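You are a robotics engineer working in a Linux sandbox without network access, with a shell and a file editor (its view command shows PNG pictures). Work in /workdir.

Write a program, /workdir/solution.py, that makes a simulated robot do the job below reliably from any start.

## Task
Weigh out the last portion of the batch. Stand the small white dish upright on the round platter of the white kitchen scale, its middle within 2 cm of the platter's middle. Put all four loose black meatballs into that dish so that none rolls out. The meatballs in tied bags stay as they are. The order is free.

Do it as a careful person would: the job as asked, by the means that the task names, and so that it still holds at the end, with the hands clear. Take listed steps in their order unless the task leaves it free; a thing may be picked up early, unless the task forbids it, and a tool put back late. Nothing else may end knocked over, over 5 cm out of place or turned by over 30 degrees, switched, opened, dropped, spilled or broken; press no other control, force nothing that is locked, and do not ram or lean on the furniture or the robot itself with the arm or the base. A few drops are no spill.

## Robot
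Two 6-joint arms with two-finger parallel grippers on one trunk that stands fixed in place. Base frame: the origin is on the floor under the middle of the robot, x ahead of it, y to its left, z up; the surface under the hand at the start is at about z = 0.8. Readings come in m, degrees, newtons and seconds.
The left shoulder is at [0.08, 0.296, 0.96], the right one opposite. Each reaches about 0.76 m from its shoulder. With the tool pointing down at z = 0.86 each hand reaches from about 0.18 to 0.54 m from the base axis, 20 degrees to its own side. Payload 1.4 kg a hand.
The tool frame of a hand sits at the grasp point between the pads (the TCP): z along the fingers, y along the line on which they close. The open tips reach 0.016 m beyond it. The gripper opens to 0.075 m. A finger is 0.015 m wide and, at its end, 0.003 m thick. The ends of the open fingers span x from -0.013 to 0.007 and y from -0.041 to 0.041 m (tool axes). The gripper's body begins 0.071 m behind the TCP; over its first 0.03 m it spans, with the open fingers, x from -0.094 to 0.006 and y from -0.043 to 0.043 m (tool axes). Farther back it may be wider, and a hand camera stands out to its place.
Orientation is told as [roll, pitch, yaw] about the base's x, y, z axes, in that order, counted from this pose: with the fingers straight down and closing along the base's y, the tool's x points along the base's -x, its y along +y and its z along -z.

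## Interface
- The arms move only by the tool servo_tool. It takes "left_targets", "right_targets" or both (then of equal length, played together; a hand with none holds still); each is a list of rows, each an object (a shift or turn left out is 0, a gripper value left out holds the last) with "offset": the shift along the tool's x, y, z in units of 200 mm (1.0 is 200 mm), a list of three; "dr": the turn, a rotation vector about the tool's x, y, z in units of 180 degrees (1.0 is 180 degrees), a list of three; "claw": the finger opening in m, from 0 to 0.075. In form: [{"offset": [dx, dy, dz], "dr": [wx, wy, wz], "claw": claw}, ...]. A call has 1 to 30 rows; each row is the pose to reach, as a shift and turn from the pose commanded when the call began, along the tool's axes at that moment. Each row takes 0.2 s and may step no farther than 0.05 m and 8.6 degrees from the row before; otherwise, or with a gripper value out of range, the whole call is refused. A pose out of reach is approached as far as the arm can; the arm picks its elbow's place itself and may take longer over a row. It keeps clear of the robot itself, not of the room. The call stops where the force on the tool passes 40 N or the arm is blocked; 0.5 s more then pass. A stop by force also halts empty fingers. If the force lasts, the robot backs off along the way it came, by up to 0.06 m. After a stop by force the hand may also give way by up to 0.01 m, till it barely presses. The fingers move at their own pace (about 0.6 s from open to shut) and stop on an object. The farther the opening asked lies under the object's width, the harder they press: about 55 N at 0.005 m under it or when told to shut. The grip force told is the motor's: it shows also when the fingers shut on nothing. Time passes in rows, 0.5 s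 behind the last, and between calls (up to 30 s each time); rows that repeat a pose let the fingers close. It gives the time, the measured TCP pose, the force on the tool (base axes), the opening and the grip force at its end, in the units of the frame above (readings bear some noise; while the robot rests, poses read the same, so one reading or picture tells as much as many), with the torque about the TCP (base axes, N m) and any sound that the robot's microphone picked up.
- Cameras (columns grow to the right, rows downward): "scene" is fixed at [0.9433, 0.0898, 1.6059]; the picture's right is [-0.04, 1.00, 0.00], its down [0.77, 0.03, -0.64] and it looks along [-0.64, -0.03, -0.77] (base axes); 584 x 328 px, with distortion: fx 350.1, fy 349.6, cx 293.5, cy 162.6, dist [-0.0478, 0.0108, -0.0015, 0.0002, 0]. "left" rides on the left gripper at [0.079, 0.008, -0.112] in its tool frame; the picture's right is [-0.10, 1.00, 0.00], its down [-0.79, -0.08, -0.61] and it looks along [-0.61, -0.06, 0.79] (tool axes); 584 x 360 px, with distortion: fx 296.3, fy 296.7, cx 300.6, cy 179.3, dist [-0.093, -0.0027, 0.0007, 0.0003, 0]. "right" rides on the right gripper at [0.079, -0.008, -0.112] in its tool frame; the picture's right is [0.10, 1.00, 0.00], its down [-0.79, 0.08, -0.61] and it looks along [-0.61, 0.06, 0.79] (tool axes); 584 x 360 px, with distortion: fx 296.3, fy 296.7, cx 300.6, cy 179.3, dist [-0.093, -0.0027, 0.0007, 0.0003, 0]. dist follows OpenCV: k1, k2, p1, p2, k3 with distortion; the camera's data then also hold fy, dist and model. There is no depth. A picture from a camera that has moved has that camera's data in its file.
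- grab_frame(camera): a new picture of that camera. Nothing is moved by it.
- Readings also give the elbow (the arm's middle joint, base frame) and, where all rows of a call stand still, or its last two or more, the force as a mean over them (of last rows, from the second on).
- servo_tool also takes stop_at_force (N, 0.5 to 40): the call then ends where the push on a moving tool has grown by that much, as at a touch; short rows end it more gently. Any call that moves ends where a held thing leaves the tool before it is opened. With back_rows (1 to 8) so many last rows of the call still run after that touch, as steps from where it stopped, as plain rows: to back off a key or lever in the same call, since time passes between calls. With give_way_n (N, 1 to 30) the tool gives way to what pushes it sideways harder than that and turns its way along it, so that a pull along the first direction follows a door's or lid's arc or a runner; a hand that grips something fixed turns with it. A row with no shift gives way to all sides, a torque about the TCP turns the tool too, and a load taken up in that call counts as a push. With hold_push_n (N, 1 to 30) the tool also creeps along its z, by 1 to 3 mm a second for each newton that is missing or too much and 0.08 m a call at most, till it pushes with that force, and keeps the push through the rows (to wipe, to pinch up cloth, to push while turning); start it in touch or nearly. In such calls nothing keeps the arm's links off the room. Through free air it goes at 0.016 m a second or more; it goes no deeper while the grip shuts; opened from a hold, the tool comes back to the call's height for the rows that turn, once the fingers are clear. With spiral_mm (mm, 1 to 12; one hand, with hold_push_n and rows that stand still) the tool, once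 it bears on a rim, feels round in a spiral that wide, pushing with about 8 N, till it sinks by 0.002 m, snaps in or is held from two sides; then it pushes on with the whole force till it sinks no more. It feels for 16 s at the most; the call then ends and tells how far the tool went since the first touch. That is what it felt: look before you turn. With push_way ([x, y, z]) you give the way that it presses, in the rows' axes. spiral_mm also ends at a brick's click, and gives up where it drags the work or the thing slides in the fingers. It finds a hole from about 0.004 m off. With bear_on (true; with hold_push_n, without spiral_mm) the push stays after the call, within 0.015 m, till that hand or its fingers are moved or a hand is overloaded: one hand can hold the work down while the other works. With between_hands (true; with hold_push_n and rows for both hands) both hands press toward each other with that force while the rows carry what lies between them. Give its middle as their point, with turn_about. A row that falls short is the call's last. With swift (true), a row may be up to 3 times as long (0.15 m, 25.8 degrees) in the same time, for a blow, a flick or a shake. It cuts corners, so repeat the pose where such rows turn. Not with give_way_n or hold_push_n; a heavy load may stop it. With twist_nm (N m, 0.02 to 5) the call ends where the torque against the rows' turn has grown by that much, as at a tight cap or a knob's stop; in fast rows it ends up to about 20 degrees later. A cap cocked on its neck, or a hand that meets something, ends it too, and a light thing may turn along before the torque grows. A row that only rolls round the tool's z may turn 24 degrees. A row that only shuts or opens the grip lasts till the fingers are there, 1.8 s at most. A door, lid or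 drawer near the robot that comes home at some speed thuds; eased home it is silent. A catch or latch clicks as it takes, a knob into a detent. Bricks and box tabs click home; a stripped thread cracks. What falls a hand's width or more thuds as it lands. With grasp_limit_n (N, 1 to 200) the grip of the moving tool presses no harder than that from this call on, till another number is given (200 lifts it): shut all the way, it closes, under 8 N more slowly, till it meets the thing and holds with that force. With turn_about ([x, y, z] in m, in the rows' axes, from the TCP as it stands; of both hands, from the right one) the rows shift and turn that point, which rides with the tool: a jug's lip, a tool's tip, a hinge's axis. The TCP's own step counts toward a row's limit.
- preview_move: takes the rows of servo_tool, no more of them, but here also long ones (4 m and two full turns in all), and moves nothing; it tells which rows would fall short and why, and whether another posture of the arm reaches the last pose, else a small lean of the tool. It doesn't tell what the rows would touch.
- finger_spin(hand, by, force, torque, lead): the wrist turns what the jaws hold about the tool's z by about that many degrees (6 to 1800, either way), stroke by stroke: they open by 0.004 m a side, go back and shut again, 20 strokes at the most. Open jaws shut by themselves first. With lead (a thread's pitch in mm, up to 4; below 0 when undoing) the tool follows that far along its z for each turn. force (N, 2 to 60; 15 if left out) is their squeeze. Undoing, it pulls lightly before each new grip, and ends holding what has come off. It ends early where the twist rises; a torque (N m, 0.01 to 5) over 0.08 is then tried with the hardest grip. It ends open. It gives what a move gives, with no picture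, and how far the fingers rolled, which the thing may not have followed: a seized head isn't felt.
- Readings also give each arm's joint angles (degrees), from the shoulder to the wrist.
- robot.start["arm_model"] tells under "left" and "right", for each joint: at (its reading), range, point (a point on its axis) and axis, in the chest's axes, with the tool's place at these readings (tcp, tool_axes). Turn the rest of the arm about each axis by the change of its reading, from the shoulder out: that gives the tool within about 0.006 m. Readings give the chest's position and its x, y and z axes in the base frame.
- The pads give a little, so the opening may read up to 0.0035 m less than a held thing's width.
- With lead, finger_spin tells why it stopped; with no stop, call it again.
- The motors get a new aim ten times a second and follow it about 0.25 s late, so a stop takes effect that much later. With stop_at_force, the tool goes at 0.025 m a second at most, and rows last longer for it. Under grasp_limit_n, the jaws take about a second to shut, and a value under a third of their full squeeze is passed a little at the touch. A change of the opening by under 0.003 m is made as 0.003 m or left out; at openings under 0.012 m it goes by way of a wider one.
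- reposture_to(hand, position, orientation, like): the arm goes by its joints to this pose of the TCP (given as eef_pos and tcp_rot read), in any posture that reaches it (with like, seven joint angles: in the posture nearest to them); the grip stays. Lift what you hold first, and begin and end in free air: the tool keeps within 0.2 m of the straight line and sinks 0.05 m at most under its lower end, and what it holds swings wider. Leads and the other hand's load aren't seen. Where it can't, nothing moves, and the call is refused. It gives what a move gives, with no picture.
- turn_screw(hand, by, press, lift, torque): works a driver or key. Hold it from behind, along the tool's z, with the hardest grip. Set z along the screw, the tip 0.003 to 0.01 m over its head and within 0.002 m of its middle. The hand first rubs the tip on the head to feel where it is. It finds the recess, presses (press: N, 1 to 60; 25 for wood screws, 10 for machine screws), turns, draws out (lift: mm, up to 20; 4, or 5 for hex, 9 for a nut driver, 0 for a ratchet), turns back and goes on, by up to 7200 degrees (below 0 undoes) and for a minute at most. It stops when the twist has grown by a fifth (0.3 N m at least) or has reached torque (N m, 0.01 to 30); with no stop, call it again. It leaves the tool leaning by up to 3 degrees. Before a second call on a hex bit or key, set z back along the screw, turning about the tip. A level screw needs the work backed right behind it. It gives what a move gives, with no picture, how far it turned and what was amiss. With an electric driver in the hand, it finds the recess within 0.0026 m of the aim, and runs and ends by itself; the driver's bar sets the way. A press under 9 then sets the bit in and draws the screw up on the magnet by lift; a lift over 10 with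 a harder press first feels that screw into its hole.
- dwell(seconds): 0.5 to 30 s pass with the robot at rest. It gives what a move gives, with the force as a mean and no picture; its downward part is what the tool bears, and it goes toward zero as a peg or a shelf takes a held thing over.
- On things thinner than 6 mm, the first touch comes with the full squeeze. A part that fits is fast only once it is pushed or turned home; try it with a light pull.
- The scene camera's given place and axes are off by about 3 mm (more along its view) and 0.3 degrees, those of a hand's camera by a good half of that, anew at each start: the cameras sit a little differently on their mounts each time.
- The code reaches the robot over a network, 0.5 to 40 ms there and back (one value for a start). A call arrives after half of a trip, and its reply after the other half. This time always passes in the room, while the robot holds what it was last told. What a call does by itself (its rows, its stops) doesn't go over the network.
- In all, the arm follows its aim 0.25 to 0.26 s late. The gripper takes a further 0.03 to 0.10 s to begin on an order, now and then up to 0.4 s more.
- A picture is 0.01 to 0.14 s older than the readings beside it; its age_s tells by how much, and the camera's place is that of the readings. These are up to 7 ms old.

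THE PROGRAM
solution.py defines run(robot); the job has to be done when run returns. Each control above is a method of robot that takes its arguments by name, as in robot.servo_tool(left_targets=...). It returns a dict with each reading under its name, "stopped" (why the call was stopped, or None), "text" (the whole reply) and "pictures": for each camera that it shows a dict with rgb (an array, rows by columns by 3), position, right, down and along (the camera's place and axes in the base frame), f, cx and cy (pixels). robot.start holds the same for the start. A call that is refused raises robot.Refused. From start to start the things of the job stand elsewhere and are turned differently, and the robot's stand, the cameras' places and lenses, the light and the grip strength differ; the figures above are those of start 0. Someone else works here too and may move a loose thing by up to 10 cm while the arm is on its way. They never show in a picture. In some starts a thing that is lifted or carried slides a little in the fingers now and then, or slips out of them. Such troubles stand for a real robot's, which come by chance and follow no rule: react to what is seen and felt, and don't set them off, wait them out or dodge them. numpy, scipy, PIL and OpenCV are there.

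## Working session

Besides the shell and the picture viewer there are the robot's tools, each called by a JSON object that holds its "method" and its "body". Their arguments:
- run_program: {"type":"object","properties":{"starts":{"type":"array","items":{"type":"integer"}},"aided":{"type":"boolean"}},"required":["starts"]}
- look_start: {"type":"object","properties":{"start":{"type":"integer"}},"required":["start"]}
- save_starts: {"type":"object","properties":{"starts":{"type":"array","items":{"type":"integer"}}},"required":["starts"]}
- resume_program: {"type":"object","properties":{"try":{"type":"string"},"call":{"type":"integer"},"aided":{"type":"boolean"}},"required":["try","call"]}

Start 0 reads:
time: 0.0
left_eef_pos: [0.3198, 0.2299, 1.0214]
left_tcp_rot: [-0.4, -0.1, 0.0]
left_contact_force: [-0.3, 0.8, -0.5]
left_wrist_torque: [-0.05, -0.03, 0.0]
left_opening: 0.075
left_grip_force: 0.0
left_joint angles: [12.8, 9.2, 0.0, 85.1, 85.5, 89.6, 12.8]
left_elbow: [0.121, 0.286, 1.2211]
right_eef_pos: [0.3991, -0.3012, 0.8849]
right_tcp_rot: [0.2, -0.6, 0.0]
right_contact_force: [-0.3, -0.3, 0.5]
right_wrist_torque: [-0.02, -0.02, 0.03]
right_opening: 0.075
right_grip_force: 0.1
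right_joint angles: [-0.3, 26.7, 0.0, 93.3, 59.5, 89.8, -0.3]
right_elbow: [0.198, -0.301, 1.1961]
chest position: [-0.0001, -0.0, 0.9602]
chest axes: [[1.0, 0.0, 0.0], [0.0, 1.0, 0.0], [0.0, 0.0, 1.0]]
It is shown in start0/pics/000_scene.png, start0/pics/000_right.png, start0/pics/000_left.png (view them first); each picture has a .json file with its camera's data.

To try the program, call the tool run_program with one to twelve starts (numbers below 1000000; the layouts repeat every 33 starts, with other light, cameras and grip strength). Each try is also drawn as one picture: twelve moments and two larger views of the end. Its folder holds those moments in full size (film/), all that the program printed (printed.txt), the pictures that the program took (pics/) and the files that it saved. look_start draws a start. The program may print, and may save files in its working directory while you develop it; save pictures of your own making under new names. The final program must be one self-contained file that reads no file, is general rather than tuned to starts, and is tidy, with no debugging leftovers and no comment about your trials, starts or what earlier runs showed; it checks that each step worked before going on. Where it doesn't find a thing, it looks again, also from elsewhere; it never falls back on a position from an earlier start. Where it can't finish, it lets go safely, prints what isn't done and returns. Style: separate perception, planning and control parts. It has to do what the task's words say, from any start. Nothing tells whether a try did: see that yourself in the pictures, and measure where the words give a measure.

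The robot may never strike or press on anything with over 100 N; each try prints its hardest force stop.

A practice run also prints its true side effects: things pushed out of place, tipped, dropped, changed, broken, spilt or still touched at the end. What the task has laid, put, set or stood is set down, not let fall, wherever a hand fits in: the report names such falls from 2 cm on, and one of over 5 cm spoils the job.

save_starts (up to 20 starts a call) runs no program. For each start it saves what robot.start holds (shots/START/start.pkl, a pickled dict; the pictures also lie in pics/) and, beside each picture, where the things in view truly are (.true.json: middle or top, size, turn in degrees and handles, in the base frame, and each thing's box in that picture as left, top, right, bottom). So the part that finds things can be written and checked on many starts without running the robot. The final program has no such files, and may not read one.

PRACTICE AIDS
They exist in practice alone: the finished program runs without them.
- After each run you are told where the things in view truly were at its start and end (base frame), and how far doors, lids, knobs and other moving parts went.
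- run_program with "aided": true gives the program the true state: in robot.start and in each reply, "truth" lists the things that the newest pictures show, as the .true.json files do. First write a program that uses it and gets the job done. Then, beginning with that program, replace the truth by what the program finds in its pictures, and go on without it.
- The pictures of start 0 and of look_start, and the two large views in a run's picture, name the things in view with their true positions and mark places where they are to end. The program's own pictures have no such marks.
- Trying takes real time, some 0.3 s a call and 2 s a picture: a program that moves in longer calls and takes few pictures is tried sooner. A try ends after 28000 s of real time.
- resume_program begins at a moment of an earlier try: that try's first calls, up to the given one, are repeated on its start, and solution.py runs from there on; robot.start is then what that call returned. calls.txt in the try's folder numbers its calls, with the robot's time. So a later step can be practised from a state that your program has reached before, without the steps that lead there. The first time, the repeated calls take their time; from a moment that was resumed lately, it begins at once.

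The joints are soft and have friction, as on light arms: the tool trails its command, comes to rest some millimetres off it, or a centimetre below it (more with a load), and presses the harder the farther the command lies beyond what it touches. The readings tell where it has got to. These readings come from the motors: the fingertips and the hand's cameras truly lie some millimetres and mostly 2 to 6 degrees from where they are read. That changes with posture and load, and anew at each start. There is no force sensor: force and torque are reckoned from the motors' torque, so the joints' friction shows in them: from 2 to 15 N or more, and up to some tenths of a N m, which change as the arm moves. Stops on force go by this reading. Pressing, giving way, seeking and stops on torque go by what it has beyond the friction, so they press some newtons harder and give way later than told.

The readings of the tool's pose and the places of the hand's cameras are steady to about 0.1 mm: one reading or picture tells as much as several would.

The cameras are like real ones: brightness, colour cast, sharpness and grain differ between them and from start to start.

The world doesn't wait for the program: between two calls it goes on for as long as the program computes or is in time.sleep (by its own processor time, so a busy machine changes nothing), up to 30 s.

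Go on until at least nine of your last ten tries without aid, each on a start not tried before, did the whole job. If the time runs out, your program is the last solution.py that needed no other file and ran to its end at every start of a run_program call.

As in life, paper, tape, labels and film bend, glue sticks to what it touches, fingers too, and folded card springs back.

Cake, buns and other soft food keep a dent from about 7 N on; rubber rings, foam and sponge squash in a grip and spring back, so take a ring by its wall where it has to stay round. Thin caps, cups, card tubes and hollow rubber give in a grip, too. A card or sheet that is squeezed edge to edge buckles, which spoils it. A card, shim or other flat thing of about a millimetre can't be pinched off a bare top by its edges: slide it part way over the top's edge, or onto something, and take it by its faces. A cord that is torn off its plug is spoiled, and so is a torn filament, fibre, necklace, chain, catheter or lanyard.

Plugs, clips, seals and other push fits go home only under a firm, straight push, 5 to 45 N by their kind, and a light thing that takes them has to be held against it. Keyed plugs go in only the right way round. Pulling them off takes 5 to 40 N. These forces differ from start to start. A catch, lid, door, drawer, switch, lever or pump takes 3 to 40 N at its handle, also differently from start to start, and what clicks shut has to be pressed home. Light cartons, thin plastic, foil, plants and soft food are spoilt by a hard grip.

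```bash
cd /workdir; ls -laR . | head -60; cat start0/pics/*.json; nproc; free -g; python3 -V; pip list 2>/dev/null
```

```text
.:
total 16
drwxr-xr-x  4 agent agent 4096 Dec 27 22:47 .
drwxr-xr-x 22 root  root  4096 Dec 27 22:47 ..
drwxr-xr-x  2 agent agent 4096 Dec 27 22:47 pics
drwxr-xr-x  3 agent agent 4096 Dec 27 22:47 start0

./pics:
total 8
drwxr-xr-x 2 agent agent 4096 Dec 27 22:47 .
drwxr-xr-x 4 agent agent 4096 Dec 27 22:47 ..

./start0:
total 12
drwxr-xr-x 3 agent agent 4096 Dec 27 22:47 .
drwxr-xr-x 4 agent agent 4096 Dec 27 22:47 ..
drwxr-xr-x 2 agent agent 4096 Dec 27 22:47 pics

./start0/pics:
total 888
drwxr-xr-x 2 agent agent   4096 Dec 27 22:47 .
drwxr-xr-x 3 agent agent   4096 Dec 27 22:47 ..
-rw-r--r-- 1 agent agent    277 Jan  1  1970 000_left.json
-rw-r--r-- 1 agent agent 305768 Jan  1  1970 000_left.png
-rw-r--r-- 1 agent agent    277 Jan  1  1970 000_right.json
-rw-r--r-- 1 agent agent 300350 Jan  1  1970 000_right.png
-rw-r--r-- 1 agent agent    274 Jan  1  1970 000_scene.json
-rw-r--r-- 1 agent agent 276083 Jan  1  1970 000_scene.png
{"position": [0.2413, 0.2382, 1.1339], "right": [0.0981, 0.9952, -0.0076], "down": [0.7864, -0.073, 0.6134], "along": [0.6099, -0.0661, -0.7897], "f": 296.3, "cx": 300.6, "cy": 179.3, "fy": 296.7, "dist": [-0.093, -0.0027, 0.0007, 0.0003, 0], "model": "radial", "age_s": 0.033}{"position": [0.3195, -0.3096, 0.9964], "right": [-0.0973, 0.9953, 0.0019], "down": [0.7808, 0.0752, 0.6203], "along": [0.6172, 0.0619, -0.7843], "f": 296.3, "cx": 300.6, "cy": 179.3, "fy": 296.7, "dist": [-0.093, -0.0027, 0.0007, 0.0003, 0], "model": "radial", "age_s": 0.026}{"position": [0.9433, 0.0898, 1.6059], "right": [-0.0408, 0.9992, 0.0], "down": [0.771, 0.0315, -0.636], "along": [-0.6355, -0.026, -0.7717], "f": 350.1, "cx": 293.5, "cy":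 162.6, "fy": 349.6, "dist": [-0.0478, 0.0108, -0.0015, 0.0002, 0], "model": "radial", "age_s": 0.036}2
               total        used        free      shared  buff/cache   available
Mem:               3           0           3           0           0           3
Swap:              0           0           0
Python 3.13.15
```

View /workdir/start0/pics/000_scene.png

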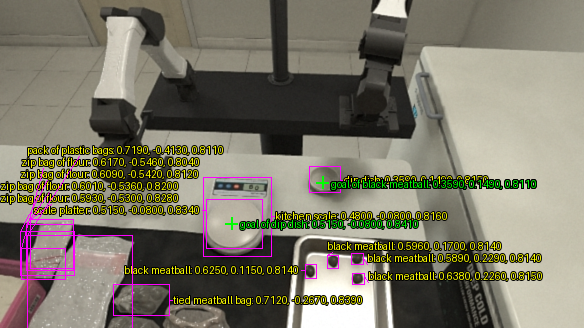

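View /workdir/start0/pics/000_right.png

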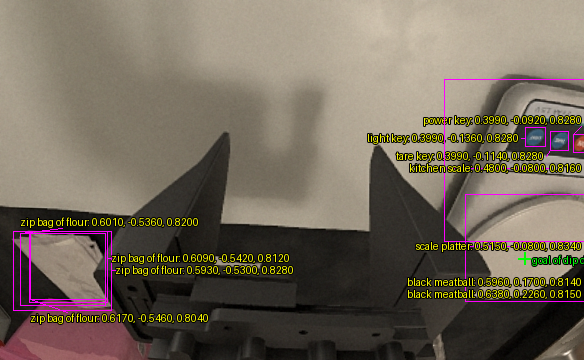

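View /workdir/start0/pics/000_left.png

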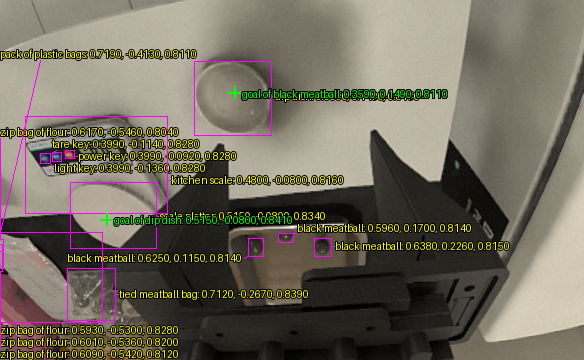

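{"method": "save_starts", "body": {"starts": [0,1,2,3,4,5,6,7,8,9,10,11,12,13,14,15,16,17,18,19]}}

```text
shots/0: start.pkl, pics/000_scene.true.json, pics/000_right.true.json, pics/000_left.true.json
shots/1: start.pkl, pics/000_scene.true.json, pics/000_right.true.json, pics/000_left.true.json
shots/2: start.pkl, pics/000_scene.true.json, pics/000_right.true.json, pics/000_left.true.json
shots/3: start.pkl, pics/000_scene.true.json, pics/000_right.true.json, pics/000_left.true.json
shots/4: start.pkl, pics/000_scene.true.json, pics/000_right.true.json, pics/000_left.true.json
shots/5: start.pkl, pics/000_scene.true.json, pics/000_right.true.json, pics/000_left.true.json
shots/6: start.pkl, pics/000_scene.true.json, pics/000_right.true.json, pics/000_left.true.json
shots/7: start.pkl, pics/000_scene.true.json, pics/000_right.true.json, pics/000_left.true.json
shots/8: start.pkl, pics/000_scene.true.json, pics/000_right.true.json, pics/000_left.true.json
shots/9: start.pkl, pics/000_scene.true.json, pics/000_right.true.json, pics/000_left.true.json
shots/10: start.pkl, pics/000_scene.true.json, pics/000_right.true.json, pics/000_left.true.json
shots/11: start.pkl, pics/000_scene.true.json, pics/000_right.true.json, pics/000_left.true.json
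shots/12: start.pkl, pics/000_scene.true.json, pics/000_right.true.json, pics/000_left.true.json
shots/13: start.pkl, pics/000_scene.true.json, pics/000_right.true.json, pics/000_left.true.json
shots/14: start.pkl, pics/000_scene.true.json, pics/000_right.true.json, pics/000_left.true.json
shots/15: start.pkl, pics/000_scene.true.json, pics/000_right.true.json, pics/000_left.true.json
shots/16: start.pkl, pics/000_scene.true.json, pics/000_right.true.json, pics/000_left.true.json
shots/17: start.pkl, pics/000_scene.true.json, pics/000_right.true.json, pics/000_left.true.json
shots/18: start.pkl, pics/000_scene.true.json, pics/000_right.true.json, pics/000_left.true.json
shots/19: start.pkl, pics/000_scene.true.json, pics/000_right.true.json, pics/000_left.true.json
```

{"method": "save_starts", "body": {"starts": [20,21,22,23,24,25,26,27,28,29,30,31,32]}}

```text
shots/20: start.pkl, pics/000_scene.true.json, pics/000_right.true.json, pics/000_left.true.json
shots/21: start.pkl, pics/000_scene.true.json, pics/000_right.true.json, pics/000_left.true.json
shots/22: start.pkl, pics/000_scene.true.json, pics/000_right.true.json, pics/000_left.true.json
shots/23: start.pkl, pics/000_scene.true.json, pics/000_right.true.json, pics/000_left.true.json
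shots/24: start.pkl, pics/000_scene.true.json, pics/000_right.true.json, pics/000_left.true.json
shots/25: start.pkl, pics/000_scene.true.json, pics/000_right.true.json, pics/000_left.true.json
shots/26: start.pkl, pics/000_scene.true.json, pics/000_right.true.json, pics/000_left.true.json
shots/27: start.pkl, pics/000_scene.true.json, pics/000_right.true.json, pics/000_left.true.json
shots/28: start.pkl, pics/000_scene.true.json, pics/000_right.true.json, pics/000_left.true.json
shots/29: start.pkl, pics/000_scene.true.json, pics/000_right.true.json, pics/000_left.true.json
shots/30: start.pkl, pics/000_scene.true.json, pics/000_right.true.json, pics/000_left.true.json
shots/31: start.pkl, pics/000_scene.true.json, pics/000_right.true.json, pics/000_left.true.json
shots/32: start.pkl, pics/000_scene.true.json, pics/000_right.true.json, pics/000_left.true.json
```

```bash
cd /workdir; ls -R shots/0; cat shots/0/pics/000_scene.true.json; echo; python3 -c "
import pickle
d=pickle.load(open('shots/0/start.pkl','rb'))
for k,v in d.items():
    if k=='pictures':
        for c,p in v.items():
            print(c,{a:(b if a!='rgb' else b.shape) for a,b in p.items()})
    else: print(k,repr(v))
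import cv2,scipy,numpy,PIL
print(cv2.__version__,scipy.__version__,numpy.__version__,PIL.__version__)
"; python3 -c "import matplotlib" ; python3 -c "import sklearn"; python3 -c "import torch"; which gcc g++
```

```text
shots/0:
pics
start.pkl

shots/0/pics:
000_left.json
000_left.png
000_left.true.json
000_right.json
000_right.png
000_right.true.json
000_scene.json
000_scene.png
000_scene.true.json
{"time_s": 0.0, "things": [{"name": "dip dish", "centre": [0.359, 0.149, 0.815], "size": [0.085, 0.083, 0.03], "yaw": -91.0, "tilt": 0, "foot_top_z": [0.8, 0.83], "box": [309, 166, 340, 192]}, {"name": "scale platter", "centre": [0.515, -0.08, 0.834], "size": [0.139, 0.139, 0.008], "yaw": -90.0, "tilt": 0, "foot_top_z": [0.83, 0.838], "box": [206, 199, 262, 248]}, {"name": "black meatball", "centre": [0.596, 0.17, 0.814], "size": [0.029, 0.026, 0.026], "yaw": -14.0, "tilt": 0, "foot_top_z": [0.801, 0.828], "box": [327, 255, 338, 268]}, {"name": "black meatball", "centre": [0.625, 0.115, 0.814], "size": [0.029, 0.023, 0.026], "yaw": -173.0, "tilt": 0, "foot_top_z": [0.801, 0.827], "box": [305, 264, 316, 278]}, {"name": "black meatball", "centre": [0.589, 0.229, 0.814], "size": [0.028, 0.024, 0.026], "yaw": 145.0, "tilt": 0, "foot_top_z": [0.801, 0.827], "box": [351, 253, 363, 264]}, {"name": "black meatball", "centre": [0.638, 0.226, 0.815], "size": [0.027, 0.025, 0.026], "yaw": -56.0, "tilt": 0, "foot_top_z": [0.801, 0.828], "box": [352, 273, 364, 284]}, {"name": "light key", "centre": [0.399, -0.136, 0.828], "handles": [[0.399, -0.136, 0.829]], "moves": "slides", "axis": [0.0, 0.0, -1.0], "now": -0.0, "shut_open": [0.0, 0.001]}, {"name": "tare key", "centre": [0.399, -0.114, 0.828], "handles": [[0.399, -0.114, 0.829]], "moves": "slides", "axis": [0.0, 0.0, -1.0], "now": -0.0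, "shut_open": [0.0, 0.001]}, {"name": "power key", "centre": [0.399, -0.092, 0.828], "handles": [[0.399, -0.092, 0.829]], "moves": "slides", "axis": [0.0, 0.0, -1.0], "now": -0.0, "shut_open": [0.0, 0.001]}, {"name": "kitchen scale", "centre": [0.48, -0.08, 0.816], "size": [0.159, 0.228, 0.032], "yaw": -90.0, "tilt": 0, "foot_top_z": [0.8, 0.832], "box": [203, 177, 271, 256]}, {"name": "zip bag of flour", "centre": [0.593, -0.53, 0.828], "size": [0.079, 0.117, 0.008], "yaw": -76.0, "tilt": 0, "foot_top_z": [0.824, 0.832], "box": [30, 219, 73, 268]}, {"name": "zip bag of flour", "centre": [0.601, -0.536, 0.82], "size": [0.079, 0.117, 0.008], "yaw": -83.0, "tilt": 0, "foot_top_z": [0.816, 0.824], "box": [26, 224, 73, 270]}, {"name": "tied meatball bag", "centre": [0.712, -0.267, 0.839], "size": [0.113, 0.065, 0.078], "yaw": -90.0, "tilt": 0, "foot_top_z": [0.8, 0.878], "box": [113, 284, 169, 315]}, {"name": "zip bag of flour", "centre": [0.609, -0.542, 0.812], "size": [0.079, 0.117, 0.008], "yaw": -93.0, "tilt": 0, "foot_top_z": [0.808, 0.816], "box": [20, 231, 74, 275]}, {"name": "zip bag of flour", "centre": [0.617, -0.546, 0.804], "size": [0.079, 0.117, 0.008], "yaw": -86.0, "tilt": 0, "foot_top_z": [0.8, 0.808], "box": [21, 248, 65, 279]}, {"name": "pack of plastic bags", "centre": [0.719, -0.413, 0.811], "size": [0.158, 0.309, 0.022], "yaw": -92.0, "tilt": 0, "foot_top_z": [0.8, 0.822], "box": [27, 235, 132, 332]}]}
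stopped None
text 'time: 0.0\nleft_eef_pos: [0.3198, 0.2299, 1.0214]\nleft_tcp_rot: [-0.4, -0.1, 0.0]\nleft_contact_force: [-0.3, 0.8, -0.5]\nleft_wrist_torque: [-0.05, -0.03, 0.0]\nleft_opening: 0.075\nleft_grip_force: 0.0\nleft_joint angles: [12.8, 9.2, 0.0, 85.1, 85.5, 89.6, 12.8]\nleft_elbow: [0.121, 0.286, 1.2211]\nright_eef_pos: [0.3991, -0.3012, 0.8849]\nright_tcp_rot: [0.2, -0.6, 0.0]\nright_contact_force: [-0.3, -0.3, 0.5]\nright_wrist_torque: [-0.02, -0.02, 0.03]\nright_opening: 0.075\nright_grip_force: 0.1\nright_joint angles: [-0.3, 26.7, 0.0, 93.3, 59.5, 89.8, -0.3]\nright_elbow: [0.198, -0.301, 1.1961]\nchest position: [-0.0001, -0.0, 0.9602]\nchest axes: [[1.0, 0.0, 0.0], [0.0, 1.0, 0.0], [0.0, 0.0, 1.0]]'
time 0.0
left_eef_pos [0.3198, 0.2299, 1.0214]
left_tcp_rot [-0.4, -0.1, 0.0]
left_contact_force [-0.3, 0.8, -0.5]
left_wrist_torque [-0.05, -0.03, 0.0]
left_opening 0.075
left_grip_force 0.0
left_joint angles [12.8, 9.2, 0.0, 85.1, 85.5, 89.6, 12.8]
left_elbow [0.121, 0.286, 1.2211]
right_eef_pos [0.3991, -0.3012, 0.8849]
right_tcp_rot [0.2, -0.6, 0.0]
right_contact_force [-0.3, -0.3, 0.5]
right_wrist_torque [-0.02, -0.02, 0.03]
right_opening 0.075
right_grip_force 0.1
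right_joint angles [-0.3, 26.7, 0.0, 93.3, 59.5, 89.8, -0.3]
right_elbow [0.198, -0.301, 1.1961]
chest position [-0.0001, -0.0, 0.9602]
chest axes [[1.0, 0.0, 0.0], [0.0, 1.0, 0.0], [0.0, 0.0, 1.0]]
scene {'position': array([0.9433, 0.0898, 1.6059]), 'right': array([-0.0408,  0.9992,  0.    ]), 'down': array([ 0.771 ,  0.0315, -0.636 ]), 'along': array([-0.6355, -0.026 , -0.7717]), 'f': 350.1, 'cx': 293.5, 'cy': 162.6, 'fy': 349.6, 'dist': array([-0.0478,  0.0108, -0.0015,  0.0002,  0.    ]), 'model': 'radial', 'age_s': 0.036, 'rgb': (328, 584, 3)}
right {'position': array([ 0.3195, -0.3096,  0.9964]), 'right': array([-0.0973,  0.9953,  0.0019]), 'down': array([0.7808, 0.0752, 0.6203]), 'along': array([ 0.6172,  0.0619, -0.7843]), 'f': 296.3, 'cx': 300.6, 'cy': 179.3, 'fy': 296.7, 'dist': array([-0.093 , -0.0027,  0.0007,  0.0003,  0.    ]), 'model': 'radial', 'age_s': 0.026, 'rgb': (360, 584, 3)}
left {'position': array([0.2413, 0.2382, 1.1339]), 'right': array([ 0.0981,  0.9952, -0.0076]), 'down': array([ 0.7864, -0.073 ,  0.6134]), 'along': array([ 0.6099, -0.0661, -0.7897]), 'f': 296.3, 'cx': 300.6, 'cy': 179.3, 'fy': 296.7, 'dist': array([-0.093 , -0.0027,  0.0007,  0.0003,  0.    ]), 'model': 'radial', 'age_s': 0.033, 'rgb': (360, 584, 3)}
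arm_model {'left': {'at': [12.77, 9.2, 0.0, 85.13, 85.48, 89.63, 12.79], 'range': [[-148.0, 173.0], [-88.0, 118.0], [0.0, 0.0], [2.0, 175.0], [-88.0, 88.0], [2.0, 178.0], [-118.0, 118.0]], 'point': [[0.06, 0.3, -0.0409], [0.0795, 0.2956, 0.0], [0.0795, 0.2956, 0.0], [0.1207, 0.2862, 0.2606], [0.3634, 0.2312, 0.3019], [0.4021, 0.2225, 0.228], [0.3637, 0.231, 0.1926]], 'axis': [[0.0, 0.0, -1.0], [0.221, 0.9753, 0.0], [0.0, 0.0, 0.0], [0.221, 0.9753, 0.0], [0.221, 0.9753, 0.0], [0.9753, -0.221, 0.0031], [-0.0016, 0.0071, 1.0]], 'slides': [False, False, False, False, False, False, False], 'tcp': [0.3199, 0.23, 0.0615], 'tool_axes': [[-1.0, -0.0004, -0.0016], [-0.0004, 1.0, -0.0071], [0.0016, -0.0071, -1.0]]}, 'right': {'at': [-0.26, 26.65, 0.0, 93.3, 59.45, 89.78, -0.3], 'range': [[-148.0, 173.0], [-88.0, 118.0], [0.0, 0.0], [2.0, 175.0], [-88.0, 88.0], [2.0, 178.0], [-118.0, 118.0]], 'point': [[0.06, -0.3, -0.0409], [0.08, -0.3001, 0.0], [0.08, -0.3001, 0.0], [0.1984, -0.3006, 0.2359], [0.4407, -0.3017, 0.1656], [0.4809, -0.3019, 0.092], [0.4418, -0.3016, 0.0563]], 'axis': [[0.0, 0.0, 1.0], [0.0045, 1.0, 0.0], [0.0, 0.0, 0.0], [0.0045, 1.0, 0.0], [0.0045, 1.0, 0.0], [-0.9999, 0.0045, -0.0103], [0.0104, 0.0037, -0.9999]], 'slides': [False, False, False, False, False, False, False], 'tcp': [0.3991, -0.3011, -0.0751], 'tool_axes': [[-0.9999, -0.0006, -0.0104], [-0.0007, 1.0, 0.0037], [0.0104, 0.0037, -0.9999]]}}
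4.12.0 1.16.1 2.3.5 12.3.0Traceback (most recent call last):
  File "<string>", line 1, in <module>
    import matplotlib
ModuleNotFoundError: No module named 'matplotlib'
Traceback (most recent call last):
  File "<string>", line 1, in <module>
    import sklearn
ModuleNotFoundError: No module named 'sklearn'
Traceback (most recent call last):
  File "<string>", line 1, in <module>
    import torch
ModuleNotFoundError: No module named 'torch'
which: no gcc in (/usr/local/sbin:/usr/local/bin:/usr/sbin:/usr/bin:/sbin:/bin)
which: no g++ in (/usr/local/sbin:/usr/local/bin:/usr/sbin:/usr/bin:/sbin:/bin)
```

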